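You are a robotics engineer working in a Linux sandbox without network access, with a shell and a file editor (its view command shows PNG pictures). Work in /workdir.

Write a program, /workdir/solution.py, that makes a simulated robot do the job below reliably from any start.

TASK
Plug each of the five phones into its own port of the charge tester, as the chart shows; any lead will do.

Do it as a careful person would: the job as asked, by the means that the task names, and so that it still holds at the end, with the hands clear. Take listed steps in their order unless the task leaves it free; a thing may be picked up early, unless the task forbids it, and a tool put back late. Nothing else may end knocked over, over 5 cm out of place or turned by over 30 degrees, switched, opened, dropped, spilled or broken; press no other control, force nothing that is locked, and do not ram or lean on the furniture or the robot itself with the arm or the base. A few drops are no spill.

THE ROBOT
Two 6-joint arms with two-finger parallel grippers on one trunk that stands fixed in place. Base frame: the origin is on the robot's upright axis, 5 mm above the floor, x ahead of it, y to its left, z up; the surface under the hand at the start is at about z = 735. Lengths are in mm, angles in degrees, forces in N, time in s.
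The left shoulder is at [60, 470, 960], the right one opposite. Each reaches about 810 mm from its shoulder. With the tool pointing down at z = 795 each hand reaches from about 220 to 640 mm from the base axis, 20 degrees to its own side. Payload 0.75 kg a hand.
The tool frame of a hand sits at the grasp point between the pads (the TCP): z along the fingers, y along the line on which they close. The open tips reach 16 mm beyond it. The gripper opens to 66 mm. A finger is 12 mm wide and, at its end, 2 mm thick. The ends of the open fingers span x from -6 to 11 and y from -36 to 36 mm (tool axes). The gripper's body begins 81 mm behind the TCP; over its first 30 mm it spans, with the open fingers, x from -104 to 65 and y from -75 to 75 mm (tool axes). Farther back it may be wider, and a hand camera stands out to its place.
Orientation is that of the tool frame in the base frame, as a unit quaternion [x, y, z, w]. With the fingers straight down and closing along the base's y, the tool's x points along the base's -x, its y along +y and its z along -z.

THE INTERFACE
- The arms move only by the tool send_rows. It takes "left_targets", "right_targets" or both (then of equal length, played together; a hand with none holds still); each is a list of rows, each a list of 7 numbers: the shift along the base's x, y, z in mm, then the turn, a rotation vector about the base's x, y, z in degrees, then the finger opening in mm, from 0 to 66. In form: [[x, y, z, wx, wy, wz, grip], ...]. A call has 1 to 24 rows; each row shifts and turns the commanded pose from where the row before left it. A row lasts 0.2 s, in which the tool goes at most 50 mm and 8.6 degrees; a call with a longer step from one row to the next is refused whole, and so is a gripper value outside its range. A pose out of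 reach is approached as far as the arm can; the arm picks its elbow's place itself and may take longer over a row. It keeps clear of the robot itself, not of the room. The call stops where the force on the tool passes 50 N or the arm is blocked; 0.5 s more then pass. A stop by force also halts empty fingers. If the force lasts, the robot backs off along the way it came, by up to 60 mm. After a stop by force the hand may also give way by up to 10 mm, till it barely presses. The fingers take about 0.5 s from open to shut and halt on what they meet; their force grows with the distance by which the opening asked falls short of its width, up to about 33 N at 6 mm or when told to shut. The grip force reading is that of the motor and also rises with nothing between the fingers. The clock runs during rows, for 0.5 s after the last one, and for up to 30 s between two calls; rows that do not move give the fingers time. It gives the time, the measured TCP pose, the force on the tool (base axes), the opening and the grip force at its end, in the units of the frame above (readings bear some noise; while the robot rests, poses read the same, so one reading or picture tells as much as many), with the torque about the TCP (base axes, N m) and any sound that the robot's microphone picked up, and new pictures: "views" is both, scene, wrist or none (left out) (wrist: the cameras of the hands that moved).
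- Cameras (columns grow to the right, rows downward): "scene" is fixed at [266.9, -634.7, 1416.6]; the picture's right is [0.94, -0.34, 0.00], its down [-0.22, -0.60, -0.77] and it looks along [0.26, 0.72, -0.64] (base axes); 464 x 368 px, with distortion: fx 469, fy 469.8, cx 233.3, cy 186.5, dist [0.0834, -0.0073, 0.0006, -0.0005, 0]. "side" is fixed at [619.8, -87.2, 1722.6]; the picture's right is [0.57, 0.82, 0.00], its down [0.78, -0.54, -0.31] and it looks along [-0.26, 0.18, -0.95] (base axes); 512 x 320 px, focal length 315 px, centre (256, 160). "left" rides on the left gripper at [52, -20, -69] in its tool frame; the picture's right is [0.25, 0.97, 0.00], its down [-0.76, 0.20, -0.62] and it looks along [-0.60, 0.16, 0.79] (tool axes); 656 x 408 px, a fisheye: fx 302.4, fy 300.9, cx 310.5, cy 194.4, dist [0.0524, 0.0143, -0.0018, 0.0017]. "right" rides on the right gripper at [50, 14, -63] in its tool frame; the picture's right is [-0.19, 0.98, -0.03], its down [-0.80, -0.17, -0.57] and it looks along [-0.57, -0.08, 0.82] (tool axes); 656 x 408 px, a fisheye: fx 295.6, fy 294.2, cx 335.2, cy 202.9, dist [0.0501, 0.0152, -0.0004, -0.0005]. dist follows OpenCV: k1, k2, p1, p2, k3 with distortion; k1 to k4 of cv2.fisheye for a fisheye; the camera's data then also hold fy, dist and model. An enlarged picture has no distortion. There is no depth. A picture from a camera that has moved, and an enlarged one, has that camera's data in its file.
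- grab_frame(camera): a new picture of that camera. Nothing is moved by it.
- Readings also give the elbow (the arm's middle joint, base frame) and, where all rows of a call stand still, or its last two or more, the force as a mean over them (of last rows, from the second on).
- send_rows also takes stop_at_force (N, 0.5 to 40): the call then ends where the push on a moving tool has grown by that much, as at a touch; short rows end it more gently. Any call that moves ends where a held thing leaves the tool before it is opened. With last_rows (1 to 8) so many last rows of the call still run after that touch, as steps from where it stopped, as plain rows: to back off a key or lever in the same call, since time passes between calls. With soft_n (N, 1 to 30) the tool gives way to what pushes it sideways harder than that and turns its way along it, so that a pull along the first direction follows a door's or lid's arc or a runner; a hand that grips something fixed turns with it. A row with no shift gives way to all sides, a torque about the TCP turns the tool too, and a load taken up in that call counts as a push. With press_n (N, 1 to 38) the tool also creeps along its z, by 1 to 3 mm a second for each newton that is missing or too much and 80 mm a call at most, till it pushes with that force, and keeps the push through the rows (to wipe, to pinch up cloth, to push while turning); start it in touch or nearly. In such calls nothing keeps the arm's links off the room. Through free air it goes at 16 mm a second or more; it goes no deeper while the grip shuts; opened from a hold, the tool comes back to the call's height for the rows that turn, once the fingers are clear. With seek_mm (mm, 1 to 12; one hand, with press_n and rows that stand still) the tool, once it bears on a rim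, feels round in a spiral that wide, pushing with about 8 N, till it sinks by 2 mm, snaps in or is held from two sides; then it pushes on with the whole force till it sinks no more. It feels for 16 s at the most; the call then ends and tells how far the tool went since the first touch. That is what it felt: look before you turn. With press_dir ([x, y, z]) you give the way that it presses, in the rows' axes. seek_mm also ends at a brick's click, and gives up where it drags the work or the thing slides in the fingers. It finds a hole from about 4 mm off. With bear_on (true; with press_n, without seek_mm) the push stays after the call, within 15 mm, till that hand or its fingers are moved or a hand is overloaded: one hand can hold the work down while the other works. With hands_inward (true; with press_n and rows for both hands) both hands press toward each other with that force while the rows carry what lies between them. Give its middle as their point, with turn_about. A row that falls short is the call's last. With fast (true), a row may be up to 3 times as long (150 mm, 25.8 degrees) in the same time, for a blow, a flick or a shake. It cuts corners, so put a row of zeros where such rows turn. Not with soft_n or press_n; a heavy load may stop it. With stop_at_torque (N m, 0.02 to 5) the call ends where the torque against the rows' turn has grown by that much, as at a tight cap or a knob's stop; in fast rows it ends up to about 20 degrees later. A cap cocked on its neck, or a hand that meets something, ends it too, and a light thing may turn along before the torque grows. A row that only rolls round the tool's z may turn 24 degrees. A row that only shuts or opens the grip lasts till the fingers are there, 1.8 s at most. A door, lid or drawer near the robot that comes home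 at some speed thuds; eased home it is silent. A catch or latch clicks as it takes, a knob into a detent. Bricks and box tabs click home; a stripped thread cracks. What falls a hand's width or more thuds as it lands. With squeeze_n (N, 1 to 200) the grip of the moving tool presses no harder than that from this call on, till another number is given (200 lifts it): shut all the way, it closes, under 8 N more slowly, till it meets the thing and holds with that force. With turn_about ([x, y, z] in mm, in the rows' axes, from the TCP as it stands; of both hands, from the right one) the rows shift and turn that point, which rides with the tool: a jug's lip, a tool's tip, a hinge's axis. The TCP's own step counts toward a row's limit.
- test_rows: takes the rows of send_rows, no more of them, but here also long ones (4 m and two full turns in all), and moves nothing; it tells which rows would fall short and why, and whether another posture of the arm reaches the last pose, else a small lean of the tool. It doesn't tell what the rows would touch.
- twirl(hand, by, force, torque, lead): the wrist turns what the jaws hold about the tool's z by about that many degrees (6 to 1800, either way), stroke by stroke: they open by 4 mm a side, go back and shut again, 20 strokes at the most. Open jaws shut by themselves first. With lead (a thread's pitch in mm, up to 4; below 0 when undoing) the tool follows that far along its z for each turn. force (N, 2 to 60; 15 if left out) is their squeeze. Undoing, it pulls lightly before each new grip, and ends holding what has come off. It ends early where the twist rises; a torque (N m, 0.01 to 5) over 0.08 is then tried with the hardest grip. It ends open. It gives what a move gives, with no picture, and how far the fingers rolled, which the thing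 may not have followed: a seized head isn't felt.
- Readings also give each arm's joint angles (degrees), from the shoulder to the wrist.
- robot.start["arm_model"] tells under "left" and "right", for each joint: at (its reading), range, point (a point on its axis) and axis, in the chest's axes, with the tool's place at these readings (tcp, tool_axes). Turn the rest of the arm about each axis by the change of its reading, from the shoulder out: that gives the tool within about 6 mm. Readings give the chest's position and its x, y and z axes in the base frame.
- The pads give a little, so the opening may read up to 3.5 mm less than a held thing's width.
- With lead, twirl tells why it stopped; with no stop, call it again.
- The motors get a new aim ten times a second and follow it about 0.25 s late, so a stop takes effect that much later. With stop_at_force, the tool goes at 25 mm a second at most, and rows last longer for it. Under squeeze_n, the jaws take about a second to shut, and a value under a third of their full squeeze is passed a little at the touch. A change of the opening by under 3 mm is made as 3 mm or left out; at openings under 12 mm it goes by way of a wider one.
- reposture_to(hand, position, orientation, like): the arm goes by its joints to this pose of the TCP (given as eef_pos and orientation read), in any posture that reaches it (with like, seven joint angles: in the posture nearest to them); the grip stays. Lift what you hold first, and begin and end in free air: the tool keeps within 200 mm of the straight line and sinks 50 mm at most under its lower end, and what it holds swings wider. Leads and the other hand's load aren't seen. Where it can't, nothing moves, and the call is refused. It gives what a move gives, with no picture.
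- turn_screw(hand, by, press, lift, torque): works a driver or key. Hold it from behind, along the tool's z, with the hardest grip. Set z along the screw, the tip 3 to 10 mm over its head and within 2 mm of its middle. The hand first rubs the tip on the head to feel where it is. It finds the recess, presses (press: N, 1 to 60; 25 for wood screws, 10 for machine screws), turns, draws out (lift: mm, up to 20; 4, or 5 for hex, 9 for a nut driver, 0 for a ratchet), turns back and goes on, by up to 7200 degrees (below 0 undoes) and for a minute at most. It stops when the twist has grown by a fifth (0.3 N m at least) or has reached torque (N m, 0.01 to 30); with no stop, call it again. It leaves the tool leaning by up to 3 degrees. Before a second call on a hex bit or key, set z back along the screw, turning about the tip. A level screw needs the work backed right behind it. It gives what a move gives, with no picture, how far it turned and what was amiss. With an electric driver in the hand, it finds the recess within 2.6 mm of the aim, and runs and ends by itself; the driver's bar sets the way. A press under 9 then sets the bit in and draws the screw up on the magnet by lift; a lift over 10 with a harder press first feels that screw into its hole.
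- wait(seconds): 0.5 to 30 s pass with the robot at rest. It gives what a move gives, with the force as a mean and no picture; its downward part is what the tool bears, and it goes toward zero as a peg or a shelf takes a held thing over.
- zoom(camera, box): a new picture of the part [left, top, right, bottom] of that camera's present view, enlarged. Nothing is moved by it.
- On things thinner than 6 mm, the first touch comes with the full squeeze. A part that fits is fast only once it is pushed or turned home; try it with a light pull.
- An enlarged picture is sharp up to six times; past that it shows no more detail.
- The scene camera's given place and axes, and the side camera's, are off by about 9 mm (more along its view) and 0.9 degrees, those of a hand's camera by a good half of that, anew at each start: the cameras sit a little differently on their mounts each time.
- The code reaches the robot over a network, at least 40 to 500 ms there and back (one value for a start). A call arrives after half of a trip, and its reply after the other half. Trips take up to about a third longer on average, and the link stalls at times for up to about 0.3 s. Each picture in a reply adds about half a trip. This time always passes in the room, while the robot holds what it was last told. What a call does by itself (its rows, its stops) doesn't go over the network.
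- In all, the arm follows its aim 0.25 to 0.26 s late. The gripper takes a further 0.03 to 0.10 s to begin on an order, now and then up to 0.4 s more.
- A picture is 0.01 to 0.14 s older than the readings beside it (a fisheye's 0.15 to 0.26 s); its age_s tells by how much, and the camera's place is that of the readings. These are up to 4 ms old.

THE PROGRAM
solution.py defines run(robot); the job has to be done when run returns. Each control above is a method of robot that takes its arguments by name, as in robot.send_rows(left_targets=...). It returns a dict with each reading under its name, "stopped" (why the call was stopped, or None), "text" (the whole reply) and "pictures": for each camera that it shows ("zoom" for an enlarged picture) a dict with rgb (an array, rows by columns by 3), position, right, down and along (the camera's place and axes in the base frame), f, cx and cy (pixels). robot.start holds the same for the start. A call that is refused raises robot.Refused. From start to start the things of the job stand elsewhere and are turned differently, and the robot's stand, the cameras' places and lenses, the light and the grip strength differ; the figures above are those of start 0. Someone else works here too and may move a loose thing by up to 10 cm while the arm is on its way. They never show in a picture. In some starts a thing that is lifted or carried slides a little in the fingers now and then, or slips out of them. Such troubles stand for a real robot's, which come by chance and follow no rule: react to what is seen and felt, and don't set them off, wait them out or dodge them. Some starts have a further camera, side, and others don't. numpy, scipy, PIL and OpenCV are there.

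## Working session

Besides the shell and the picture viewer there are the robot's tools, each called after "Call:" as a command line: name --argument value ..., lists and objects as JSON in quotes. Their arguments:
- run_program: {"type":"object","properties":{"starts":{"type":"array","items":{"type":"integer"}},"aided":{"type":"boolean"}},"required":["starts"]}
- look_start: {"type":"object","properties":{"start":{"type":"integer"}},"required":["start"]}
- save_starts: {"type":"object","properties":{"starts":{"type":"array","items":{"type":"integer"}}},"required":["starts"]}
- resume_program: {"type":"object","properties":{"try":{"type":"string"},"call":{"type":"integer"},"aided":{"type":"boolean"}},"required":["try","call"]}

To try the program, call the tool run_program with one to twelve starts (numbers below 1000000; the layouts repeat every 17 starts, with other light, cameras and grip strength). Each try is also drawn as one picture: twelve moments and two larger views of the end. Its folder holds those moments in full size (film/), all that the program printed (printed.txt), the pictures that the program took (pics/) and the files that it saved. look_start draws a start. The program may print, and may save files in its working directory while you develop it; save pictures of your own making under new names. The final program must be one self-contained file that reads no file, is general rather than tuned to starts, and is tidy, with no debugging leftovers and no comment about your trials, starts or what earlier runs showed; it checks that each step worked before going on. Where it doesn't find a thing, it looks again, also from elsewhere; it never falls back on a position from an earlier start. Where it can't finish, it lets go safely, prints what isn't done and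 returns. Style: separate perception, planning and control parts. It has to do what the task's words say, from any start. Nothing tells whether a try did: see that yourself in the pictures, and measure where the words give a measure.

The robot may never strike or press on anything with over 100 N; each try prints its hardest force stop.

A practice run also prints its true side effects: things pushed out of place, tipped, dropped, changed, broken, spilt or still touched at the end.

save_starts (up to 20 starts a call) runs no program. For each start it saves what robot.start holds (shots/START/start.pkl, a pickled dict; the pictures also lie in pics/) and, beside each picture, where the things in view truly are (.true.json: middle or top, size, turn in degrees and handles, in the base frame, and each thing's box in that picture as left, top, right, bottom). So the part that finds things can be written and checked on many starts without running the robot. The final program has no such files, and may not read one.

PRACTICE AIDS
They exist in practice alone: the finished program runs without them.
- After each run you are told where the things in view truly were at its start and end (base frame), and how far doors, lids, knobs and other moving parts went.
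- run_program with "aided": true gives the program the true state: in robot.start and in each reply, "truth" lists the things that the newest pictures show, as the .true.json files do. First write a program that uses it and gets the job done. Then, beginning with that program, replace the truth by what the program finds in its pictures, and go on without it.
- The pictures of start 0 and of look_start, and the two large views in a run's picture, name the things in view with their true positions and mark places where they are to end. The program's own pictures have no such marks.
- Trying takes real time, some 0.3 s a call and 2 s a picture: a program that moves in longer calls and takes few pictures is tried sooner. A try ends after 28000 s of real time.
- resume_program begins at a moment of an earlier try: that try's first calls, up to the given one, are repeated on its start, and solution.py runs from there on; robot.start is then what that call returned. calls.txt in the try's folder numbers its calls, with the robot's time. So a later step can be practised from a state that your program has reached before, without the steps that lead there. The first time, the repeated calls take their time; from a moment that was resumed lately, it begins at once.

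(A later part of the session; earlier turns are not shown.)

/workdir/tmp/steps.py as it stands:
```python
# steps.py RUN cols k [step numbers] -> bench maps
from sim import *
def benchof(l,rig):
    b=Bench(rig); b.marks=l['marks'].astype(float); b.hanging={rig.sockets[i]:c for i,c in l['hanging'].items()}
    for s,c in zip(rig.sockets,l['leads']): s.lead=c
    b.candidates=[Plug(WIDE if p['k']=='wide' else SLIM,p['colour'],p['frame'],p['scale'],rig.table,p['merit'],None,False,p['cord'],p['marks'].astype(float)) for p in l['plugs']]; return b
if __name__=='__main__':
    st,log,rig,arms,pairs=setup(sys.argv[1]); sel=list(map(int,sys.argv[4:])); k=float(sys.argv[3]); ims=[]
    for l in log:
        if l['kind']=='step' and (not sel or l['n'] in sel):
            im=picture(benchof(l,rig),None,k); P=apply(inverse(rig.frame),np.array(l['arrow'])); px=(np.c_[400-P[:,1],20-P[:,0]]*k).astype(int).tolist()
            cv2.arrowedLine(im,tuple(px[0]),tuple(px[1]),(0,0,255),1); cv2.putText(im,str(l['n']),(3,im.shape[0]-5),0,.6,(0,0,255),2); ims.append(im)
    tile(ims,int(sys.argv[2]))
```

```bash
cd /workdir && cat src/h_handle.py src/i_job.py src/z_run.py
```

```text
# ======================================================================================================================
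# Control: handling a plug
# ======================================================================================================================

PAD_GIVE = 1.05
HIDDEN_SEAT = pose((-2, 0, 0))


class Grasp:
    """Takes a plug off the table and keeps track of its pose in the fingers."""

    def __init__(self, arm, rig, pinch):
        self.arm, self.rig, self.pinch, self.plug = arm, rig, pinch, pinch.plug
        self.hold = None

    def sight(self, views, spread):
        if self.pinch.part == "body":
            plug, planned = self.plug, self.pinch.stance
            views.append(self.arm.look(plug.place, 80))
            frame = find_lying_plug(views, plug, spread)
            if frame is None:
                raise NotThere(f"the {plug} is not where it seemed to be")
            plug.frame, plug.measured = frame, True
            change = difference(self.pinch.stance, planned)
            if np.linalg.norm(change[:3]) > 12 or np.linalg.norm(change[3:]) > 18:
                raise Trouble(f"the {plug} lies otherwise than it seemed to")

    def land(self):
        """Set the open fingers down on the table to either side of the plug."""
        arm, views = self.arm, []
        arm.opening = self.pinch.opening
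        arm.move(raised(self.pinch.landing, 80), raised(self.pinch.landing, 50))
        self.sight(views, [3, 3, 0.5, 2, 2, 4, 0.005])
        glide = Glide(arm, (0, 0, -1))
        glide.back_off(self.pinch.landing, 30)
        glide.advance(self.pinch.landing, -17)
        glide.correct(0.8)
        self.sight(views, [1, 1, 1, 3, 3, 1, 0.005])
        landing = self.pinch.landing
        glide.advance(landing, -11, rows=3)
        glide.correct(0.5)
        glide.advance(landing, 1.2)
        if arm.tool[2, 3] - landing[2, 3] > (self.plug.half[2] + 0.5 if self.pinch.part == "body" else 3):
            raise Trouble(f"a finger did not get down beside the {self.plug}")

    def close(self, tolerance=0.6):
        """Shut the fingers. Their opening tells whether they have the plug, and nothing else with it."""
        self.arm.grip(0)
        excess = self.arm.width + PAD_GIVE - self.pinch.width
        if not -2 < excess < tolerance:
            other_kind = abs(excess) > 3 and self.pinch.part == "body"
            raise (NotThere if other_kind else Trouble)(f"the fingers closed to {self.arm.width} mm on the {self.plug}")
        seen = inverse(self.arm.tool) @ self.plug.frame
        pitch = -np.degrees(np.arcsin((self.pinch.tool(LEVEL) @ seen)[2, 0]))
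        self.hold = inverse(self.pinch.tool(LEVEL)) @ tilted(0, pitch)
        self.hold[[0, 2], 3] = seen[[0, 2], 3]

    def lift(self):
        """Draw the plug out from under whatever hangs over it, and raise it."""
        behind = apply(inverse(self.rig.frame), self.plug.place)[0]
        drawn = pose(-self.rig.frame[:3, 0] * max(behind + 60, 10)) @ self.arm.tool
        self.arm.move(raised(self.arm.tool, 5), raised(drawn, 12), raised(drawn, 58), step=12)

    def take(self):
        self.land()
        self.close()
        if self.pinch.part == "body":
            self.lift()

    def check(self, view):
        """See how the plug lies in the fingers now."""
        hold = find_held_plug(view, self.plug, self.hold)
        if hold is None or self.arm.width < self.pinch.width - 3.5:
            raise Trouble(f"the {self.plug} has slipped in the fingers")
        self.hold = hold

    def lay_down(self, step):
        if self.pinch.part == "body":
            self.arm.move(raised(step.goal, 58), step=18)
            self.arm.move(raised(step.goal, 1.5), step=8)
        else:
            self.arm.move(raised(self.arm.tool, 8), raised(step.goal, 8), raised(step.goal, 4), step=6)
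        self.plug.frame = step.rest

    def let_go(self):
        arm = self.arm
        if arm.opening == 0:
            arm.grip(max(arm.width, self.pinch.width) + 7)
        self.hold = None
        back = -arm.tool[:3, 2]
        arm.send([(*back * 8, 0, 0, 0)] * 3 + [(*back * 6 + (0, 0, 12), 0, 0, 0)] * 3 + [np.zeros(6)] * 2)


class Insertion:
    """Finds a socket's mouth with the nose of a held plug, and presses the plug home."""
    OFFSETS = grid(np.arange(-3, 3.1, 0.2), np.arange(-3, 3.1, 0.2))
    CATCH, FORCE_LIMIT = 0.95, 44

    def __init__(self, grasp, socket):
        self.grasp, self.arm, self.socket = grasp, grasp.arm, socket
        self.mouth, self.stop = socket.frame @ pose((socket.slide, 0, 0)), 0
        self.length = socket.kind.plug.nose[0] * grasp.plug.scale
        self.glide = Glide(self.arm, socket.frame[:3, 0], self.tip[:3, 3])
        self.misses = []

    @property
    def tip(self):
        return self.grasp.hold @ pose((self.socket.kind.plug.reach * self.grasp.plug.scale, 0, 0))

    @property
    def offset(self):
        """Where the nose's tip is, seen from the mouth."""
        return (inverse(self.mouth) @ self.arm.tool @ self.tip)[:3, 3]

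    def tool_at(self, *offset):
        return self.mouth @ pose(offset) @ self.socket.entry(self.arm.side) @ inverse(self.tip)

    def lookout(self):
        """The tool's pose from which the camera sees most of the socket between the fingers."""
        rim, fingers = apply(self.mouth, self.socket.kind.rim.lines[0] * 1.5), Fingers(self.arm.width)
        return min((self.tool_at(-15, aside, -self.grasp.pinch.lean / 10) for aside in range(-9, 10)),
                   key=lambda tool: fingers.hide(self.arm.mount[:3, 3], apply(inverse(tool), rim)).sum())

    def sight(self, contact, may_rise):
        """Measure the plug and the mouth in one picture, or from above if the hand hides the mouth."""
        self.arm.move(self.lookout(), step=10)
        view = self.arm.look(apply(self.arm.tool @ self.grasp.hold, (5, 0, 1)), 60)
        self.grasp.check(view)
        if not self.locate(view, 1.5, contact) and may_rise:
            self.arm.move(self.tool_at(-14, -16 * np.sign(self.arm.mount[1, 3]), 42), step=15)
            self.locate(self.arm.look(self.mouth[:3, 3], 60), 2.5, contact)
            self.arm.move(self.tool_at(-15, 0, 0), step=10)

    def locate(self, view, spread, contact):
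        """Put the mouth on its line of sight. A phone may have slid along its rack, and where the tool has had
        contact beside the mouth, that tells best how far ahead it is."""
        fit = find_socket(view, replace(self.socket, frame=self.mouth), self.grasp.plug.scale, spread, 0.45)
        if fit:
            ray = (fit.place - view.eye) / ((fit.place - view.eye) @ self.mouth[:3, 0])
            slid = (self.mouth[2, 3] - fit.place[2]) / ray[2] * (self.socket.kind is SLIM)
            if contact is not None and slid > -0.8:
                felt = (inverse(self.mouth) @ contact @ self.tip)[0, 3]
                slid += 0.8 * np.clip(felt - 0.4 - slid, -4, 3)
                self.stop = np.clip(apply(inverse(self.socket.frame), fit.place + slid * ray)[0], -3, 3)
            self.mouth[:3, 3] = fit.place + slid * ray * (contact is not None or slid < -1.7)
        return fit is not None

    def catches(self, offset):
        return 1 / (1 + (np.abs(self.OFFSETS - offset).max(1) / self.CATCH) ** 6)

    def touch(self):
        """Set the nose on the spot where the mouth most likely is."""
        odds = (1 + (self.OFFSETS ** 2 / (0.8, 1.4)).sum(1)) ** -3.0
        for miss in self.misses:
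            odds *= 1 - 0.85 * self.catches(apply(inverse(self.mouth), miss)[1:])
        target = self.tool_at(0, *max(self.OFFSETS, key=lambda offset: self.catches(offset) @ odds))
        self.glide.back_off(target, 16)
        for distance, share in ((-8, 0.8), (-3.5, 0.5)):
            self.glide.advance(target, distance)
            self.glide.correct(share)
        self.glide.advance(target, 1.5)
        self.misses.append((self.arm.tool @ self.tip)[:3, 3])
        for distance in np.arange(self.slack, 4, -6)[::-1]:
            self.glide.advance(target, distance)
        return target

    @property
    def slack(self):
        """How far a phone will slide before it meets its stop."""
        return max(0, (inverse(self.mouth) @ self.socket.frame)[0, 3] + self.stop)

    def press(self, target):
        """Push on, the harder the deeper the nose is, until the plug snaps home. Tells whether it did."""
        snaps, effort, bearable, depth = self.arm.heard.count("snap"), 3, 3, self.offset[0]
        with contextlib.suppress(Stopped):
            while self.arm.heard.count("snap") == snaps:
                way = self.slack + self.length - depth
                allowed = min(np.interp(way, (4.3, 6.8), (28, 11)), bearable)
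                if effort > allowed + 4 or way < -5 or np.abs(self.offset[1:]).max() > 3.3:
                    break
                force = min(effort, allowed)
                self.glide.advance(target, depth + (2 if effort < 8 else 1), force=force)
                bearable = (force + 3) * self.FORCE_LIMIT / max(self.arm.force, 1) - 3
                gain, depth = self.offset[0] - depth, self.offset[0]
                effort += 5 * (gain < 1.2)
        self.glide.advance(target, self.offset[0])
        return self.arm.heard.count("snap") > snaps

    def looks_home(self):
        """Whether the nose is deep in the mouth, and not merely pushed back in the fingers."""
        if self.offset[0] > self.slack + self.length - 2:
            self.grasp.check(self.arm.look(apply(self.arm.tool, self.grasp.hold[:3, 3]), 60))
        return self.offset[0] > self.slack + self.length - 2 and np.abs(self.offset[1:]).max() < 2.8

    def carry_out(self):
        """Put the plug in. Tells whether it was heard to snap home."""
        self.arm.move(self.tool_at(-38, 0, 22), raised(self.lookout(), 20), step=18)
        contact = None
        for attempt in range(6):
            self.sight(contact, may_rise=attempt in (0, 3))
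            target = self.touch()
            if (snapped := self.press(target)) or self.looks_home():
                return snapped
            contact = self.arm.tool
            self.glide.back_off(target, 4, rows=8)
            self.arm.move(self.tool_at(-12, 0, 0), step=4)
        raise Trouble(f"the {self.grasp.plug} does not go into {self.socket.name}")


def sight_seat(arm, rig, socket):
    """How a plug sits in a socket, or None if the mouth is empty. A hidden plug counts as not quite home."""
    place, scale = apply(socket.frame, (-18, 0, 0)), rig.scale(socket.kind)
    arm.opening, socket.slide = 66, 0
    face(arm, place, heading_of(socket.frame), 25, 50, 20)
    view = arm.look(place, 70)
    seat = find_seated_plug(view, socket, scale)
    if seat is not None or is_empty(view, socket, scale):
        return seat
    place, views = apply(socket.frame, (-35, 0, 0)), []
    for turn, *stance in ((-30, 25, 90, 12), (12, 55, 80, 20)):
        face(arm, place, heading_of(socket.frame) + arm.side * turn, *stance)
        views.append(arm.look(place, 110))
    seat = find_stray_plug(views, socket, scale)
    if seat is None and socket.kind is SLIM:
        socket.slide = find_slide(views[-1], socket, scale)
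    return HIDDEN_SEAT if seat is None and not socket.slide else seat


def press_home(arm, lean, rig, socket, seat):
    """Take hold of a plug that stands out of its socket, set it straight and push it in. Tells whether it snapped."""
    plug = Plug(socket.kind, socket.lead, socket.frame, rig.scale(socket.kind))
    middle = pose((-plug.half[0], 0, 0))
    plug.frame = socket.frame @ seat @ middle
    off = beyond(difference(seat, LEVEL), (0, 2, 2, 12, 12, 14))
    grasp = Grasp(arm, rig, body_pinches(plug, [min(lean, 52 + off[4])])[0])
    front = socket.frame @ socket.entry(arm.side) @ pose(off[:3], off[3:].clip(-MOST_TILT, MOST_TILT))
    tool = grasp.pinch.tool(front @ middle)
    arm.opening = grasp.pinch.width + 10
    arm.move(raised(tool, 45), raised(tool, 25))
    try:
        glide = Glide(arm, (0, 0, -1))
        glide.back_off(tool, 30)
        glide.advance(tool, -12)
        glide.correct(0.8)
        glide.advance(tool, 0)
        grasp.close(tolerance=1.5)
        with contextlib.suppress(Trouble):
            grasp.check(arm.look(plug.place, 60))
        insertion = Insertion(grasp, socket)
        arm.move(insertion.tool_at(insertion.offset[0], 0, 0), step=15)
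        target = insertion.tool_at(0, 0, 0)
        insertion.glide.back_off(target, -insertion.offset[0])
        return insertion.press(target)
    finally:
        grasp.let_go()


# ======================================================================================================================
# The job
# ======================================================================================================================

class Job:
    MOST_STEPS, MOST_SWEEPS = 45, 12

    def __init__(self, arms):
        self.arms = arms
        self.rig, colours = survey(arms)
        order = match_colours(sight_chart(arms, self.rig), [colours[phone] for phone in self.rig.phones])
        self.pairs = [(port, self.rig.phones[index]) for port, index in zip(self.rig.ports, order)]
        for port, phone in self.pairs:
            phone.name = f"the phone for {port.name}"
        self.bench = Bench(self.rig)
        self.planner = Planner(arms, self.rig, self.bench, self.pairs)
        self.steps = self.sweeps = 0

    @property
    def empty_sockets(self):
        return [socket for pair in self.pairs for socket in pair if not socket.lead]

    @property
    def popped(self):
        """Whether a plug was heard to come loose."""
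        return any("pop" in arm.heard for arm in self.arms)

    def use(self, arm):
        for other in self.arms:
            if other is not arm and not other.parked:
                other.park()
        return arm

    def look_at(self, place, height=270):
        arm = self.use(self.planner.arms_for(place)[0])
        arm.opening = 66
        place = np.r_[place[:2], self.rig.table]
        missing = self.bench.missing_kinds() if self.sweeps > 1 else []
        self.bench.take_in(look_down(arm, place, height, 120), place, missing)

    def sweep(self):
        """Look over the table before the rig, each time from other places."""
        behind, first, height = ((-85, 10, 290), (-170, 60, 290), (-50, 50, 230), (-130, -40, 240))[self.sweeps % 4]
        self.sweeps += 1
        for across in np.arange(self.rig.span[0] + first, self.rig.span[1] + 60, 120):
            self.look_at(apply(self.rig.frame, (behind, across, 0)), height)
        for plug in self.planner.wishes():
            if plug.merit < 0.42:
                self.look_at(plug.place, 220)

    def next_step(self):
        """The best step, planned on new pictures of the places that it touches."""
        for looks in itertools.count():
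            step = self.planner.next_step()
            places = step.places[:3 if looks < 6 else 1] if step else []
            stale = [place for place in places if not self.bench.is_fresh(place)]
            if not stale:
                return step
            self.look_at(stale[0])

    def put_back(self, grasp, socket):
        """Lay a plug that is still in the fingers on a free spot, unless its nose is in the socket."""
        arm, plug = grasp.arm, grasp.plug
        if grasp.hold is not None and arm.width > 6:
            distance = np.linalg.norm(difference(arm.tool @ grasp.hold, socket.frame)[:3])
            if distance > plug.kind.plug.reach * plug.scale - 3:
                arm.send([(*self.rig.frame[:3, 0] * -3, 0, 0, 0)] * 4 + [(-2, 0, 6, 0, 0, 0)] * 4)
                if step := self.planner.setting_down(arm, grasp.pinch, socket):
                    grasp.lay_down(step)

    def check_seat(self, socket):
        """See whether a plug is home in a socket, and press it home if not. Tells whether all was well at once."""
        for attempt in range(4):
            arm, lean = min(self.planner.servers[socket], key=lambda server: server[0].parked)
            seat = sight_seat(self.use(arm), self.rig, socket)
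            socket.home = is_home(seat, socket.presses)
            if seat is not None and (socket.home or attempt == 3):
                return socket.home and attempt == 0
            if seat is None or not self.press(arm, lean, socket, seat):
                break
        socket.lead, socket.presses = None, 0
        del self.bench.hanging[socket]
        return False

    def press(self, arm, lean, socket, seat):
        """Press a plug home. Tells whether the fingers found one."""
        print(f"Pressing the plug in {socket.name} home.")
        try:
            socket.presses = 2 if press_home(arm, lean, self.rig, socket, seat) else socket.presses + 1
        except Trouble as trouble:
            print(f"Looking anew, since {trouble}.")
            return not (isinstance(trouble, NotThere) and seat is HIDDEN_SEAT)
        finally:
            arm.park()
        return True

    def carry_out(self, step):
        arm, plug, socket = self.use(step.arm), step.pinch.plug, step.socket
        grasp, offered = Grasp(arm, self.rig, step.pinch), False
        self.steps += 1
        self.planner.note(step)
        self.bench.watched.clear()
        try:
            grasp.take()
            self.planner.bind(plug.colour, socket)
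            if step.goal is None:
                offered = True
                socket.presses = 2 * Insertion(grasp, socket).carry_out()
            else:
                grasp.lay_down(step)
            grasp.let_go()
        except Trouble as trouble:
            print(f"Trying anew, since {trouble}.")
            if isinstance(trouble, NotThere):
                self.bench.mistaken.append(replace(plug))
            with contextlib.suppress(Trouble):
                self.put_back(grasp, socket)
            with contextlib.suppress(Trouble):
                grasp.let_go()
            arm.park()
        if offered:
            socket.lead, self.bench.hanging[socket] = plug.colour, hanging_course(plug, socket, self.rig.table)
            self.check_seat(socket)
        if socket.lead:
            self.bench.candidates = [other for other in self.bench.candidates if not other.overlaps(plug)]
        else:
            self.look_at(plug.place)

    def inspect(self):
        """Check every plug that was put in. Tells whether all were home."""
        sockets = sorted((socket for socket in self.rig.sockets if socket.lead), key=lambda socket: socket.frame[1, 3])
        if self.popped:
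            for socket in sockets:
                socket.presses = 0
        for arm in self.arms:
            arm.heard = ""
        return all([self.check_seat(socket) for socket in sockets])

    def go_on(self):
        """Do what comes next. Tells whether the job is done."""
        if not self.empty_sockets or self.popped:
            self.steps += 3
            return self.inspect() and not self.empty_sockets
        all_found = len(self.planner.wishes()) == len(self.empty_sockets)
        if (all_found or self.sweeps >= 2 + self.steps // 6) and (step := self.next_step()):
            self.carry_out(step)
        else:
            self.sweep()
        return False

    def finish(self):
        while self.steps < self.MOST_STEPS and self.sweeps < self.MOST_SWEEPS:
            try:
                if self.go_on():
                    return
            except Trouble as trouble:
                print(f"Looking anew, since {trouble}.")
                self.steps += 1
                self.use(None)


def run(robot):
    arms, job = [Arm(robot, name) for name in ("left", "right")], None
    try:
        for arm in arms:
            arm.park()
        job = Job(arms)
        job.finish()
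    except Trouble as trouble:
        print(f"Giving up, since {trouble}.")
    for arm in arms:
        with contextlib.suppress(Trouble):
            arm.opening = max(arm.opening, 30)
            arm.park()
    undone = [socket.name for pair in job.pairs for socket in pair if not socket.home] if job else ["any socket"]
    print(f"Not done: no plug is home in {', '.join(undone)}." if undone else "All five phones are plugged in.")
```

```bash
cd /workdir && cat src/d_find.py
```

```text
# ======================================================================================================================
# Perception: finding things
# ======================================================================================================================

TABLE_GUESS = 737
PHONE_SOCKET_HEIGHT = 39.5
CORD_STEP = 8
ODD_TILTS = ((0, 28, 0), (0, 48, 0), (60, 0, 0), (-60, 0, 0))


def in_sight(view, points, margin=0):
    to_tool = inverse(view.tool)
    hidden = Fingers(view.opening - 2 * margin).hide(apply(to_tool, view.eye), apply(to_tool, points))
    return view.shows(points) & ~hidden


class BehindFingers:
    """A shape, less what the fingers hide of it. What lies beyond the picture's edge counts a little against it."""

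    def __init__(self, shape, frame, view):
        self.shape, self.frame, self.view = shape, frame, view

    def outline(self, eye):
        points, tangents, weights = self.shape.outline(eye)
        placed = apply(self.frame, points)
        shares = np.select([in_sight(self.view, placed), self.view.shows(placed)], [1, 0.01], 0.2)
        return points, tangents, weights * shares


def find_fingers(views):
    """Where the fingers are seen, in the frame in which the tool is thought to be."""
    sights = [(view, Fingers(view.opening)) for view in views]
    for view in views:
        view.camera = inverse(view.tool) @ view.camera
    rough = align(sights, np.eye(4), [5, 5, 5, 0, 0, 0, 0], count=500)
    return align(sights, rough.frame, [0.5, 0.5, 0.5, 0.7, 0.7, 0.7, 0])


def find_rims(view, kind, height, headings):
    fits = [align([(view, kind.rim)], frame, [1, 1, 0, 0, 0, 7, 0.07], count=80)
            for frame in scan(view, kind.rim, height, headings, tiles=5, most=20)]
    return [fit for fit in fits if fit.quality > 0.42]


def find_ports(views):
    """Five evenly spaced rims in a row, from left to right, each as (view, place); None if there are none."""
    found = [(view, fit.place) for view in views
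             for fit in find_rims(view, WIDE, TABLE_GUESS + Rig.PORT_HEIGHT, [-20, -7, 7, 20])]
    places = np.array([place for _, place in found])
    best, least = None, 7
    for first, last in itertools.permutations(places, 2):
        length = np.linalg.norm(first - last)
        if 3.2 < length / Rig.PORT_PITCH < 5 and first[1] - last[1] > 0.75 * length:
            gaps = np.linalg.norm(np.linspace(first, last, 5)[:, None] - places, axis=2)
            if gaps.min(1).sum() < least:
                best, least = [found[index] for index in gaps.argmin(1)], gaps.min(1).sum()
    return best


def case_colour(view, frame):
    return np.median(view.colours(apply(frame, grid((0,), (-18, -14, -10, 10, 14, 18), (-2, 0, 2)))), 0)


def find_phones(view, rig):
    """The sockets of phones that lie in line with the ports, each as (place, colour of the case)."""
    found = []
    for fit in find_rims(view, SLIM, rig.table + PHONE_SOCKET_HEIGHT, [heading_of(rig.frame)]):
        behind, across, _ = apply(inverse(rig.frame), fit.place)
        case = case_colour(view, fit.frame)
        mouth = np.median(view.colours(apply(fit.frame, grid((0,), (-3, -1, 1, 3), (-0.7, 0, 0.7)))), 0)
        if abs(behind) < 22 and abs(across) > 100 and case.max() > 1.25 * mouth.max() + 8:
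            found.append((fit.place, case))
    return found


def find_socket(view, socket, scale, spread, least=0.7):
    """The fit of a socket near its expected place, or None where too little of it shows."""
    if in_sight(view, apply(socket.frame, socket.kind.rim.lines[0] * 1.2)).mean() < least:
        return None
    shape = BehindFingers(socket.kind.rim, socket.frame, view)
    fit = align([(view, shape)], socket.frame, [0, spread, spread, 0.7, 0, 0, 0.02], scale, count=400)
    return fit if fit.quality > 0.47 else None


def is_empty(view, socket, scale):
    fit = find_socket(view, socket, scale, 2.5)
    return fit is not None and fit.quality > 0.55


def find_slide(view, socket, scale):
    """How far a phone with an empty socket has slid along its rack."""
    slides, sights = np.arange(-65, 6, 2.5), [(view, socket.kind.rim)]
    fits = [align(sights, socket.frame @ pose((slide, 0, 0)), [1, 1.2, 0, 0, 0, 1, 0], scale, count=60)
            for slide in slides]
    merits = [fit.quality + 0.06 * (abs(slide) < 3) for fit, slide in zip(fits, slides)]
    slide = apply(inverse(socket.frame), fits[np.argmax(merits)].place)[0]
    return slide if max(merits) > 0.45 and slide < -3 else 0


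def chroma(colour):
    """Hue and saturation as a point in a plane."""
    hue, saturation, _ = cv2.cvtColor(np.float32([[colour]]), cv2.COLOR_RGB2HSV)[0, 0]
    return saturation * np.array([np.cos(np.radians(hue)), np.sin(np.radians(hue))])


def read_chart(view):
    """The colours of the chart's column of five swatches, from the top down; None if it doesn't show."""
    plain = (np.linalg.norm(view.edges(1), axis=2) < 0.25).astype(np.uint8)
    _, labels, stats, middles = cv2.connectedComponentsWithStats(plain, connectivity=4)
    patches = []
    for label in np.flatnonzero((stats[:, 4] > 150) & (stats[:, 4] < 9000)):
        sides = sorted(cv2.minAreaRect(np.argwhere(labels == label))[1])
        if stats[label, 4] > 0.78 * sides[0] * sides[1] and 1.4 * sides[0] < sides[1] < 4.5 * sides[0]:
            patches.append(label)
    down = -unit(view.camera[2, :2])
    best, least = None, 0.1
    for top, bottom in itertools.permutations(patches, 2):
        span = middles[bottom] - middles[top]
        if unit(span) @ down > 0.8:
            gaps = np.linalg.norm(np.linspace(middles[top], middles[bottom], 5)[:, None] - middles[patches], axis=2)
            column = np.array(patches)[gaps.argmin(1)]
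            unevenness = gaps.min(1).max() / np.linalg.norm(span)
            if unevenness < least and stats[column, 4].max() < 2.2 * stats[column, 4].min():
                colours = [np.median(view.rgb[labels == label], 0) for label in column]
                if min(np.linalg.norm(chroma(a) - chroma(b)) for a, b in itertools.combinations(colours, 2)) > 0.1:
                    best, least = colours, unevenness
    return best


def match_colours(swatches, cases):
    """For each swatch, the index of the phone of that colour."""
    costs = [[np.sum((chroma(swatch) - chroma(case)) ** 2) for case in cases] for swatch in swatches]
    return linear_sum_assignment(costs)[1]


@dataclass(eq=False)
class Plug:
    """A loose plug, as found in a view from above or as measured in two.

    Its marks are the spots near it and its cord where something else lies, in its flat frame.
    """
    kind: Kind
    colour: str
    frame: np.ndarray
    scale: float
    table: float = 0
    merit: float = 0
    view: View = None
    measured: bool = False
    cord: np.ndarray = None
    marks: np.ndarray = None

    @property
    def place(self):
        return self.frame[:3, 3]

    @property
    def half(self):
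        return self.kind.plug.half * self.scale

    @property
    def flat(self):
        """The pose that it would have if it lay flat on the table."""
        return level((*self.place[:2], self.table + self.half[2]), heading_of(self.frame))

    @property
    def perched(self):
        """Whether it, or its cord, rests on other cords."""
        return self.place[2] > self.flat[2, 3] + 3 or abs(self.frame[2, 0]) > 0.17

    @property
    def corners(self):
        x, y, z = self.half
        return apply(self.frame, grid((-x - 5, 0, x + 5), (-y, y), (z,)))

    @property
    def footprint(self):
        x, y, _ = self.half
        return apply(self.frame, grid(np.arange(-x, x + 6), np.linspace(-y, y, 14), (0,)))

    @property
    def pivot(self):
        """The place on the cord round which the plug swings when it is moved."""
        return self.cord[np.linalg.norm(self.cord - self.place, axis=1).argmax()]

    def overlaps(self, other):
        return np.linalg.norm(self.place - other.place) < 11

    def repeats(self, others):
        return any(self.kind is other.kind and self.overlaps(other) for other in others)

    def off_cord(self, points):
        spine = np.vstack([self.place, self.cord])[:, :2]
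        return KDTree(np.linspace(spine[:-1], spine[1:], 8).reshape(-1, 2)).query(points[:, :2])[0]

    def __str__(self):
        return f"{self.colour} {self.kind.name} plug"


def table_colour(view, place):
    spots = grid(np.arange(-35, 36, 5), np.arange(-35, 36, 5), (-4,)) + place
    colours = view.colours(spots)[view.shows(spots)]
    return np.median(colours[colours.sum(1) >= np.percentile(colours.sum(1), 40)], 0)


def colour_name(colours, table):
    hue, saturation, value = cv2.cvtColor(np.float32([[np.median(colours, 0) / (table + 1)]]), cv2.COLOR_RGB2HSV)[0, 0]
    if saturation < 0.25 or saturation * value < 0.14:
        return "black" if value < 0.63 else "white"
    names = ("red", "orange", "yellow", "green", "blue", "purple", "pink", "red")
    return names[np.searchsorted((12, 40, 75, 202, 242, 305, 345), hue)]


def follow_cord(view, start, heights):
    """Points along the cord that leaves a sleeve's end backwards, at given heights, and how clearly it shows."""
    own = np.median(view.colours(apply(start, grid(np.arange(-4, 8), (-0.5, 0.5), (0,)))), 0)
    tolerance = 0.45 * np.linalg.norm(table_colour(view, start[:3, 3]) - own) + 22
    turns = np.array([-32, -21, -12, -5, 0, 5, 12, 21, 32])
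    paths, headings, merits = start[None, None, :3, 3], np.array([heading_of(start) + 180]), np.zeros(1)
    for height in heights:
        paths, merits = np.repeat(paths, len(turns), 0), np.add.outer(merits, -(turns / 60) ** 2).ravel()
        headings = np.add.outer(headings, turns).ravel()
        along, across, _ = rotation(np.outer(headings, (0, 0, 1)))[:, None].transpose(3, 0, 1, 2)
        pieces = paths[:, -1:] * (1, 1, 0) + (0, 0, height) + along * np.linspace(2, CORD_STEP, 4)[:, None]
        normals = -doubled(unit(view.project(pieces[:, -1]) - view.project(pieces[:, 0])))[:, None]
        rims = [(sample(view.edges(2), view.project(pieces + across * side)) * normals).sum(2) for side in (1.8, -1.8)]
        likeness = np.exp(-np.sum((view.colours(pieces) - own) ** 2, 2) / tolerance ** 2)
        gains = np.where(view.shows(pieces, 6), likeness * (0.1 + 2 * np.minimum(*rims).clip(0)),
                         merits[:, None] / paths.shape[1])
        merits = merits + gains.mean(1)
        best = np.argsort(-merits)
        _, distinct = np.unique(np.c_[pieces[best, -1] // 1.5, headings[best] // 10], axis=0, return_index=True)
        best = best[np.sort(distinct)[:150]]
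        paths, headings, merits = np.concatenate([paths, pieces[:, -1:]], 1)[best], headings[best], merits[best]
    return paths[0], merits[0] / len(heights)


def sag(lengths):
    """How high a cord hangs above the table at so many mm from a plug that is plugged in."""
    part = np.clip(lengths / 150, 0, 1)
    return 2 + 39 * (1 - part) ** 3 * (1 + 3 * part)


def judge_plug(view, rig, kind, guess, spread, doubt):
    """The plug that fits best near a guess. Its sleeve tells its colour, since its flat top may mirror the light."""
    fit = align([(view, PlainTopped(kind.plug))], guess, spread, rig.scale(kind), count=100)
    x, y, z = kind.plug.half * fit.scale
    table = table_colour(view, fit.place)
    top, sleeve = (colour_name(view.colours(apply(fit.frame, spots)), table)
                   for spots in (grid(np.linspace(3 - x, x - 3, 6), np.linspace(2.5 - y, y - 2.5, 5), (z,)),
                                 grid(-x - np.arange(2, 9), (-0.8, 0, 0.8), (1,))))
    doubt += 0.12 * (top != sleeve) + 0.06 * (sleeve == "white") + 0.02 * (kind is SLIM)
    return Plug(kind, sleeve, fit.frame, rig.scale(kind), rig.table, fit.quality - doubt, view)


def find_likenesses(view, rig, known, kind, turn=(0, 0, 0)):
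    """All that looks like a plug of one kind at one tilt. Known plugs are looked for with care."""
    shape, scale, tilt, odd = PlainTopped(kind.plug), rig.scale(kind), pose(turn=turn), any(turn)
    height = rig.table + kind.plug.height(tilt) * scale
    frames = scan(view, shape, height, range(-180, 180, 10), scale, 4, 25 if odd else 50, tilt)
    guesses = [(frame, 1.5) for frame in frames] + [(level((*plug.place[:2], height), heading_of(plug.frame)) @ tilt, 3)
                                                    for plug in known if plug.kind is kind]
    return [judge_plug(view, rig, kind, frame, [spread, spread, 0, 10 * odd, 6 * odd, 6, 0.015], 0.09 * odd)
            for frame, spread in guesses
            if not rig.covers(frame[:3, 3]) and in_sight(view, Plug(kind, "", frame, scale).corners).all()]


def find_plugs(view, rig, known, missing):
    """The loose plugs in a view, each as both kinds if that is in doubt. Missing kinds are sought at odd tilts too."""
    candidates = [replace(judge_plug(view, rig, plug.kind, plug.frame, [1, 1, 0, 1, 1, 1, 0], -0.07), measured=True)
                  for plug in known if plug.measured and in_sight(view, plug.corners).all()]
    for sought in [(WIDE,), (SLIM,), *itertools.product(missing, ODD_TILTS)]:
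        candidates += find_likenesses(view, rig, known, *sought)
    candidates = [plug for plug in candidates if not rig.holds(plug.colour, plug.kind)]
    plugs = []
    for plug in sorted(candidates, key=lambda plug: -plug.merit):
        least = max([0.26] + [other.merit - 0.1 for other in candidates if other.overlaps(plug)])
        if plug.merit > least and not plug.repeats(plugs):
            spine = view.project(apply(plug.frame, [(-plug.half[0] - 8, 0, 0), (0, 0, 0)]))
            neck, middle = view.on_level(spine, rig.table + 4)
            plug.cord, merit = follow_cord(view, level(neck, bearing(middle - neck)), [rig.table + 2.5] * 20)
            plug.merit += 0.25 * min(merit - 0.8, 0.15)
            plugs += [plug] * int(plug.merit > 0.28)
    return plugs


def find_marks(view, rig):
    """The spots of the table at which something narrow lies, and for each how far it may be a shadow's fringe."""
    shrink = 1.5 * np.linalg.norm(view.on_level(view.centre, rig.table) - view.eye) / view.focal
    small = cv2.resize(view.rgb, None, fx=shrink, fy=shrink, interpolation=cv2.INTER_AREA)
    image = cv2.GaussianBlur(small, (0, 0), 0.7)
    broad, thin = (cv2.getStructuringElement(cv2.MORPH_ELLIPSE, (n, n)) for n in (35, 11))
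    ground = cv2.medianBlur(image.astype(np.uint8), 75) + np.float32(1)
    share = image / np.minimum(cv2.morphologyEx(image, cv2.MORPH_CLOSE, broad) + 1, 1.1 * ground)
    grey = image.mean(2)
    contrast = cv2.morphologyEx(image / ground, cv2.MORPH_GRADIENT, np.ones((3, 3))).max(2)
    coloured = (share.min(2) < 0.72 * share.max(2)) & (np.ptp(share, axis=2) > 0.15) & (contrast > 0.2)
    bright = (grey > 1.07 * cv2.morphologyEx(grey, cv2.MORPH_OPEN, thin)) & (grey > 0.97 * ground.mean(2))
    plain = cv2.morphologyEx(np.uint8(bright | (share.max(2) < 0.52)), cv2.MORPH_OPEN, np.ones((2, 2)))
    mask = coloured | plain & (contrast > 0.07)
    _, labels, stats, _ = cv2.connectedComponentsWithStats(mask)
    rows, columns = np.nonzero(mask & (stats[labels, 4] > 60))
    spots = view.on_level(np.c_[columns, rows] / shrink - 0.5, rig.table + 2)
    keep = in_sight(view, spots, 1) & ~rig.covers(spots, 3)
    return spots[keep], np.where(coloured[rows, columns], 1.8, 3)[keep]


def foreign_marks(view, plug, marks, fringes):
    """The marks near a plug and its cord that are part of neither."""
    distances, to_plug = plug.off_cord(marks), inverse(plug.frame)
    near = (distances > 2.6 + fringes) & (distances < 32)
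    eye, spots = (apply(to_plug, points) / plug.scale for points in (view.eye, marks[near]))
    return marks[near][~np.any([part.hides(eye, spots, fringes[near]) for part in plug.kind.plug.parts], 0)]


class Bench:
    """What is known of the loose plugs and of all else that lies on the table."""

    def __init__(self, rig):
        self.rig, self.candidates, self.mistaken = rig, [], []
        self.marks, self.watched, self.hanging = np.zeros((0, 3)), [], {}

    def trace_hanging(self, view):
        for socket in self.hanging:
            if in_sight(view, apply(socket.frame, grid((-22, -36), (0,), (0,)))).all():
                heights = self.rig.table + sag(CORD_STEP * np.arange(1, 25))
                cord, merit = follow_cord(view, socket.frame @ pose((-31, 0, 0)), heights)
                if merit > 0.5 and view.shows(cord[:11]).all():
                    self.hanging[socket] = cord

    def missing_kinds(self):
        found = [plug.kind for plug in self.loose_plugs() if plug.merit > 0.33 and plug.frame[2, 2] > 0.95]
        return [kind for kind in (WIDE, SLIM)
                if found.count(kind) < sum(socket.kind is kind and not socket.lead for socket in self.rig.sockets)]

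    def take_in(self, view, place, missing):
        """Bring all up to date from a view from above that is centred on a place."""
        seats = [view.project(apply(socket.frame, (-13, 0, 0))) for socket in self.hanging]
        plugs = [plug for plug in find_plugs(view, self.rig, self.candidates, missing)
                 if all(np.linalg.norm(plug.place - view.on_level(seat, self.rig.table + 4)) > 10 for seat in seats)]
        marks, fringes = find_marks(view, self.rig)
        for plug in plugs:
            plug.merit -= 0.08 * sum(plug.repeats([other]) for other in self.mistaken)
            others = [other.footprint for other in plugs if not other.overlaps(plug) and other.merit > 0.4]
            plug.marks = apply(inverse(plug.flat), np.vstack([foreign_marks(view, plug, marks, fringes), *others]))
        self.marks = np.vstack([self.marks[~in_sight(view, self.marks)], marks[::4]]
                               + [plug.footprint[::2] for plug in plugs])
        self.renew_candidates(view, place, plugs)
        self.trace_hanging(view)
        self.watched.append(place)

    def renew_candidates(self, view, place, plugs):
        """The middle of a view overrules what was known; elsewhere the better sighting counts."""
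        central = [plug for plug in plugs if np.linalg.norm(plug.place - place) < 100]
        kept = [old for old in self.candidates
                if np.linalg.norm(old.place - place) > (100 if in_sight(view, old.corners).all() else 30)]
        self.candidates = []
        for plug in central + sorted(kept + plugs, key=lambda plug: -plug.merit):
            if plug.merit > 0.2 and not plug.repeats(self.candidates):
                self.candidates.append(plug)

    def is_fresh(self, place):
        """Whether a place was looked at from above since anything was last touched."""
        return any(np.linalg.norm((place - other)[:2]) < 50 for other in self.watched)

    def loose_plugs(self):
        """The likeliest candidates for the ends of each lead that are not plugged in."""
        plugs = []
        for colour in sorted({plug.colour for plug in self.candidates}):
            ends = [plug for plug in self.candidates if plug.colour == colour and not self.rig.holds(colour, plug.kind)]
            pairs = [(a, b) for a, b in itertools.combinations(ends, 2) if a.kind is not b.kind and not a.overlaps(b)]
            choices = [(), *zip(ends), *pairs]
            plugs += max(choices, key=lambda choice: sum(max(end.merit - 0.25, 0.01) ** 2 for end in choice))
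        return plugs


def fit_plug(views, plug, frame, spread):
    sights = [(view, BehindFingers(plug.kind.plug, frame, view)) for view in views]
    return align(sights, frame, spread, plug.scale)


def best_fit(views, plug, guesses):
    fits = [fit_plug(views, plug, guess, [2.5, 2.5, 3, 12, 9, 6, 0]) for guess in guesses]
    return max(fits, key=lambda fit: fit.quality)


def find_lying_plug(views, plug, spread):
    """A loose plug's pose in close views; None if it doesn't show.

    One that rests on cords is not where it was thought to be, but somewhere on the line along which it was seen.
    """
    fit = fit_plug(views, plug, plug.frame, spread)
    if fit.quality < 0.56:
        pixel = plug.view.project(plug.place)
        guesses = [level(plug.view.on_level(pixel, plug.flat[2, 3] + rise), heading_of(plug.frame)) @ tilted(roll, pitch)
                   for rise, roll, pitch in grid((2, 9, 17, 25), (0, -35, 35, -75, 75), (0, -22, 22, 45))]
        rough = best_fit([plug.view, views[-1]], plug, guesses)
        other = fit_plug(views, plug, rough.frame, [0.7, 0.7, 0.3, 1, 1, 1, 0])
        if other.quality > max(fit.quality + 0.04, 0.42):
            fit = other
    if fit.quality > 0.35:
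        return fit.frame
    nudged = fit_plug(views[-1:], plug, plug.frame, [3, 3, 0.5, 6, 6, 6, 0])
    return nudged.frame if nudged.quality > 0.42 else None


def find_held_plug(view, plug, hold):
    """A held plug's pose in the tool's frame, near the one that it had; None if it doesn't show."""
    best, most = None, 0.38
    for ahead, pitch in ((0, 0), (0, -9), (0, 9), (4, 0), (-4, 0), (0, -20), (0, 20)):
        guess = view.tool @ hold @ pose((ahead, 0, 0), (0, pitch, 0))
        fit = fit_plug([view], plug, guess, [1.2, 0.3, 0.8 if ahead or pitch else 0.35, 0.8, 2.5, 0.8, 0])
        merit = fit.quality - 0.015 * np.sqrt(np.linalg.norm(difference(fit.frame, view.tool @ hold)))
        if merit > most:
            best, most = inverse(view.tool) @ fit.frame, merit
        if most > 0.55:
            break
    return best


class Noseless:
    """The shape of a plug that is plugged in."""

    def __init__(self, shape):
        self.shape = shape

    def outline(self, eye):
        outline = self.shape.outline(eye)
        return tuple(part[outline[0][:, 0] < self.shape.half[0] + 0.2] for part in outline)


def find_seated_plug(view, socket, scale):
    """The pose of the front of a plug's body in the frame of its socket, or None if the socket is empty."""
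    front = pose((socket.kind.plug.half[0] * scale, 0, 0))
    best, most = None, 0.33
    for out, turn, droop in ((0, 0, 0), (4, 0, 4), (4, 12, 4), (4, -12, 4)):
        guess = socket.frame @ pose((-out, 0, 0), (0, -droop, turn)) @ inverse(front)
        spread = [2, 1, 0.5, 1, 2, 4, 0.005] if out else [1.5, 0.8, 0.25, 1, 1, 1, 0.005]
        fit = align([(view, Noseless(socket.kind.plug))], guess, spread, scale)
        merit = fit.quality - 0.05 * (out > 0)
        if merit > most:
            best, most = inverse(socket.frame) @ fit.frame @ front, merit
    return best


def find_stray_plug(views, socket, scale):
    """The same for a plug that hangs twisted in the mouth, or has dragged its phone out."""
    plug = Plug(socket.kind, socket.lead, socket.frame, scale)
    front = pose((plug.half[0], 0, 0))
    slides = np.arange(0, 70 if socket.kind is SLIM else 10, 6)
    ways = [*grid(slides, (-6,)), *grid((0,), (-24, -42, 18))]
    guesses = [socket.frame @ level((-slide, 0, -slide / 20), turn) @ tilted(roll, pitch) @ pose((-4, 0, 0))
               for (slide, pitch), turn, roll in itertools.product(ways, (0, -18, 18), (0, -45, 45))]
    fit = best_fit(views, plug, guesses @ inverse(front))
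    return inverse(socket.frame) @ fit.frame @ front if fit.quality > 0.42 else None


def is_home(seat, presses):
    """Whether a plug sits deep and straight. The more it has been pressed home, the less is left to the eye."""
    if seat is None:
        return False
    depth, _, _, _, pitch, turn = difference(seat, LEVEL)
    return depth > -0.8 - 0.5 * min(presses, 3) and abs(turn) < 5.5 + presses and abs(pitch) < 3 + presses / 2
```

```bash
cd /workdir && cat tmp/t36.py tmp/why.py tmp/brief.sh tmp/mkresume.py; cat mk.sh
```

```text
from why import *
for run in sys.argv[1:]:
    pl,b,rig,l=planner_at(run,0); st,log=load(run); b.candidates=[]; b.marks=b.marks[:0]
    for x in log:
        if x['kind']=='step': break
        if x['kind']=='view' and x['tag']=='look_down': b.take_in(logview(x),x['place'],[])
    print(run[9:],len(b.loose_plugs()),end=''); b.watched=[]; t=time.time()
    ims,out=play(b,pl,25,False)
    print('   ',' '.join('%s%s%s%.0f'%(dict(white='W',blue='B',black='K',green='G',purple='P')[s.pinch.plug.colour],s.pinch.plug.kind.name[0],'R'*bool(s.pinch.skew) if s.rest is None else '>'+s.pinch.part[0].upper(),s.cost) for s in out),'%.0fs'%(time.time()-t),flush=True)
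from steps import *
def planner_at(run,n):
    st,log,rig,arms,pairs=setup(run); l=[l for l in log if l['kind']=='step' and l['n']==n][0]
    b=benchof(l,rig); pl=Planner(arms,rig,b,pairs)
    for s in rig.sockets:
        if s.lead: pl.bind(s.lead,s)
    return pl,b,rig,l
if __name__=='__main__':
  for n in sys.argv[2:]:
    pl,b,rig,l=planner_at(sys.argv[1],int(n)); w=pl.wishes(); c=Crossings(w,rig,np.array([pl.cover(p.flat) for p in w])); print('step',n)
    for p,s in w.items():
        d=pl.plugging(p,s); print(' ',str(p),s.name,desc(d,rig) if d else None,'hind %.1f'%c.hindrances[c.plugs.index(p)])
  print({s.name:[a.name[0]+str(l) for a,l in v] for s,v in pl.servers.items()}, rig.values[:4])
#!/bin/bash
for r in "$@"; do echo "== $r"; grep -h -E "^STEP|anew|RESULT|Pressing|Error|Trouble|heard|^calls" /workdir/runs/$r/printed.txt | sed -E 's/STEP //; s/(Trying|Looking) anew, since( the)?/ !/; s/ lean / l/; s/ cost / $/; s/ \[16. 16.\]//; s/body@-3/b/; s/the commanded pose is now.*//; s/arm was stopped in row//; s/Pressing the plug in/ P/; s/c[0-9]+ v/v/; s/the phone for port/ph/; s/^(RESULT.*sweeps [0-9]+).*/\1/; s/ (wide|slim) 0\./-\1./; s/-wide/-w/; s/-slim/-s/; s/ -> REST/>/; s/ -> phone />ph/; s/ -> port />p/' | cut -c1-${W:-100}; done
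# usage: mkresume.py RUN STEP 'code'  -> dev/e16.py (job state as logged before STEP)
import sys,pickle,base64,re
run,n,code=sys.argv[1],int(sys.argv[2]),sys.argv[3]
st,log=pickle.load(open('/workdir/runs/%s/log.pkl'%run,'rb'))
r=[l for l in log if l['kind']=='rig'][0]; l=[l for l in log if l['kind']=='step' and l['n']==n][0]
chart=eval(re.search(r'chart (\[.*?\])',open('/workdir/runs/%s/printed.txt'%run).read())[1])
D=dict(st={k:st[k] for k in ('arm_model','chest position','left_joint angles','right_joint angles')},r=r,leads=l['leads'],hanging=l['hanging'],chart=chart)
open('/workdir/dev/e16.py','w').write('''import base64
D=pickle.loads(base64.b64decode(%r))
def body(robot):
    global survey, sight_chart, match_colours
    now=robot.wait(seconds=0.5); robot.start={**D['st'],**now}
    arms=[Arm(robot,'left'),Arm(robot,'right')]; robot.start={**now,**D['st']}
    for a,e,m in zip(arms,D['r']['errors'],D['r']['mounts']):
        a.model.errors=e; a.mount=m; a.command=a.chain.forward(a.angles+a.lead(a.angles,0))
    for a in arms: a.park()
    rig=Rig([a.model for a in arms],np.array([0,1,0.]),np.zeros(3)); [rig.add_phone(0) for _ in range(5)]; rig.values=D['r']['values']; rig.lay_out()
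    ys=np.array([apply(inverse(rig.frame),p.frame[:3,3])[1] for p in rig.phones])
    survey=lambda arms:(rig,collections.defaultdict(int)); sight_chart=lambda *a:0; match_colours=lambda *a:[np.abs(ys-y).argmin() for y in D['chart']]
    job=Job(arms); LOG.append(D['r']); print('chart',D['chart'])
    def mark(s,c):
        s.lead=c; s.presses=2; job.planner.bind(c,s); job.bench.hanging[s]=D['hanging'].get(rig.sockets.index(s),apply(s.frame,grid(np.arange(-31,-200,-7),(0,),(0,))))
    for s,c in zip(rig.sockets,D['leads']):
        if c: mark(s,c)
    %s
    for a in arms: a.park()
    print('RESULT empty',[s.name for s in rig.sockets if not s.home],'steps',job.steps,'sweeps',job.sweeps)
'''%(base64.b64encode(pickle.dumps(D)),code))
#!/bin/bash
cd /workdir
if [ -z "$1" ]; then cat src/[a-z]_*.py > solution.py; else cat src/[a-y]_*.py dev/debug.py dev/$1.py > solution.py; fi
python3 -m py_compile solution.py && wc -l solution.py
```

```bash
cd /workdir/tmp && (time python3 t36.py 028_start152 028_start156 022_start133 022_start130 > o1 2>&1 &  time python3 t36.py 028_start143 028_start146 028_start147 028_start150 > o2 2>&1; wait); cat o1 o2
```

```text
152 10    Ps2 Pw>B3 Gs3 Gw1 Ks4 Kw1 Pw2 Ww>B5 Ws1 Ww3 Bw>B5 Bs1 Bw2 15s
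156 10    Ps>C3 Ws>C4 Ww>C4 Ws1 Ps4 Pw>B4 Gs0 Gw1 Pw2 Bs5 Kw>B4 Bw4 Ks4 Kw2 Ww3 27s
133 10    Ps0 Gs1 Gw3 Pw2 Ws>B5 Bs2 Ww>B6 Ws0 Kw>B7 BwR3 Ks2 Ww2 Kw1 14s
130 10    Pw>C4 Ps0 Pw>B5 Gs3 Gw4 Pw3 Ww>B5 Ws0 Bs5 Kw>B4 Bw4 Ks2 Ww2 Kw2 27s
143 10    Ww>B4 Ws0 Bs3 Bw2 Ks2 Ps4 Pw>B4 Gs1 Gw1 Kw1 Pw2 Ww2 15s
146 10    Ws1 Ps>C5 Ps2 Pw>B4 Gs3 Gw3 Ks>B5 Pw5 WwR7 Bs>B7 Ks2 Kw1 Bw>B4 Bs1 Bw1 27s
147 10    Pw>C4 Ps0 Pw>B5 Gs3 Gw1 Pw3 Ww>B6 Ws0 Bs>C5 Bs1 Kw>B4 Bw4 Ks2 Ww2 Kw2 24s
150 10    Ps0 Gs2 Gw3 Pw2 Ws>B5 Bs1 Kw>B6 Bw>B3 Ks1 Kw1 Bw2 Ww>B8 Ws0 Ww2 14s
real	3m7.335s
user	3m4.903s
sys	0m0.485s

real	3m8.554s
user	6m10.925s
sys	0m0.942s
```

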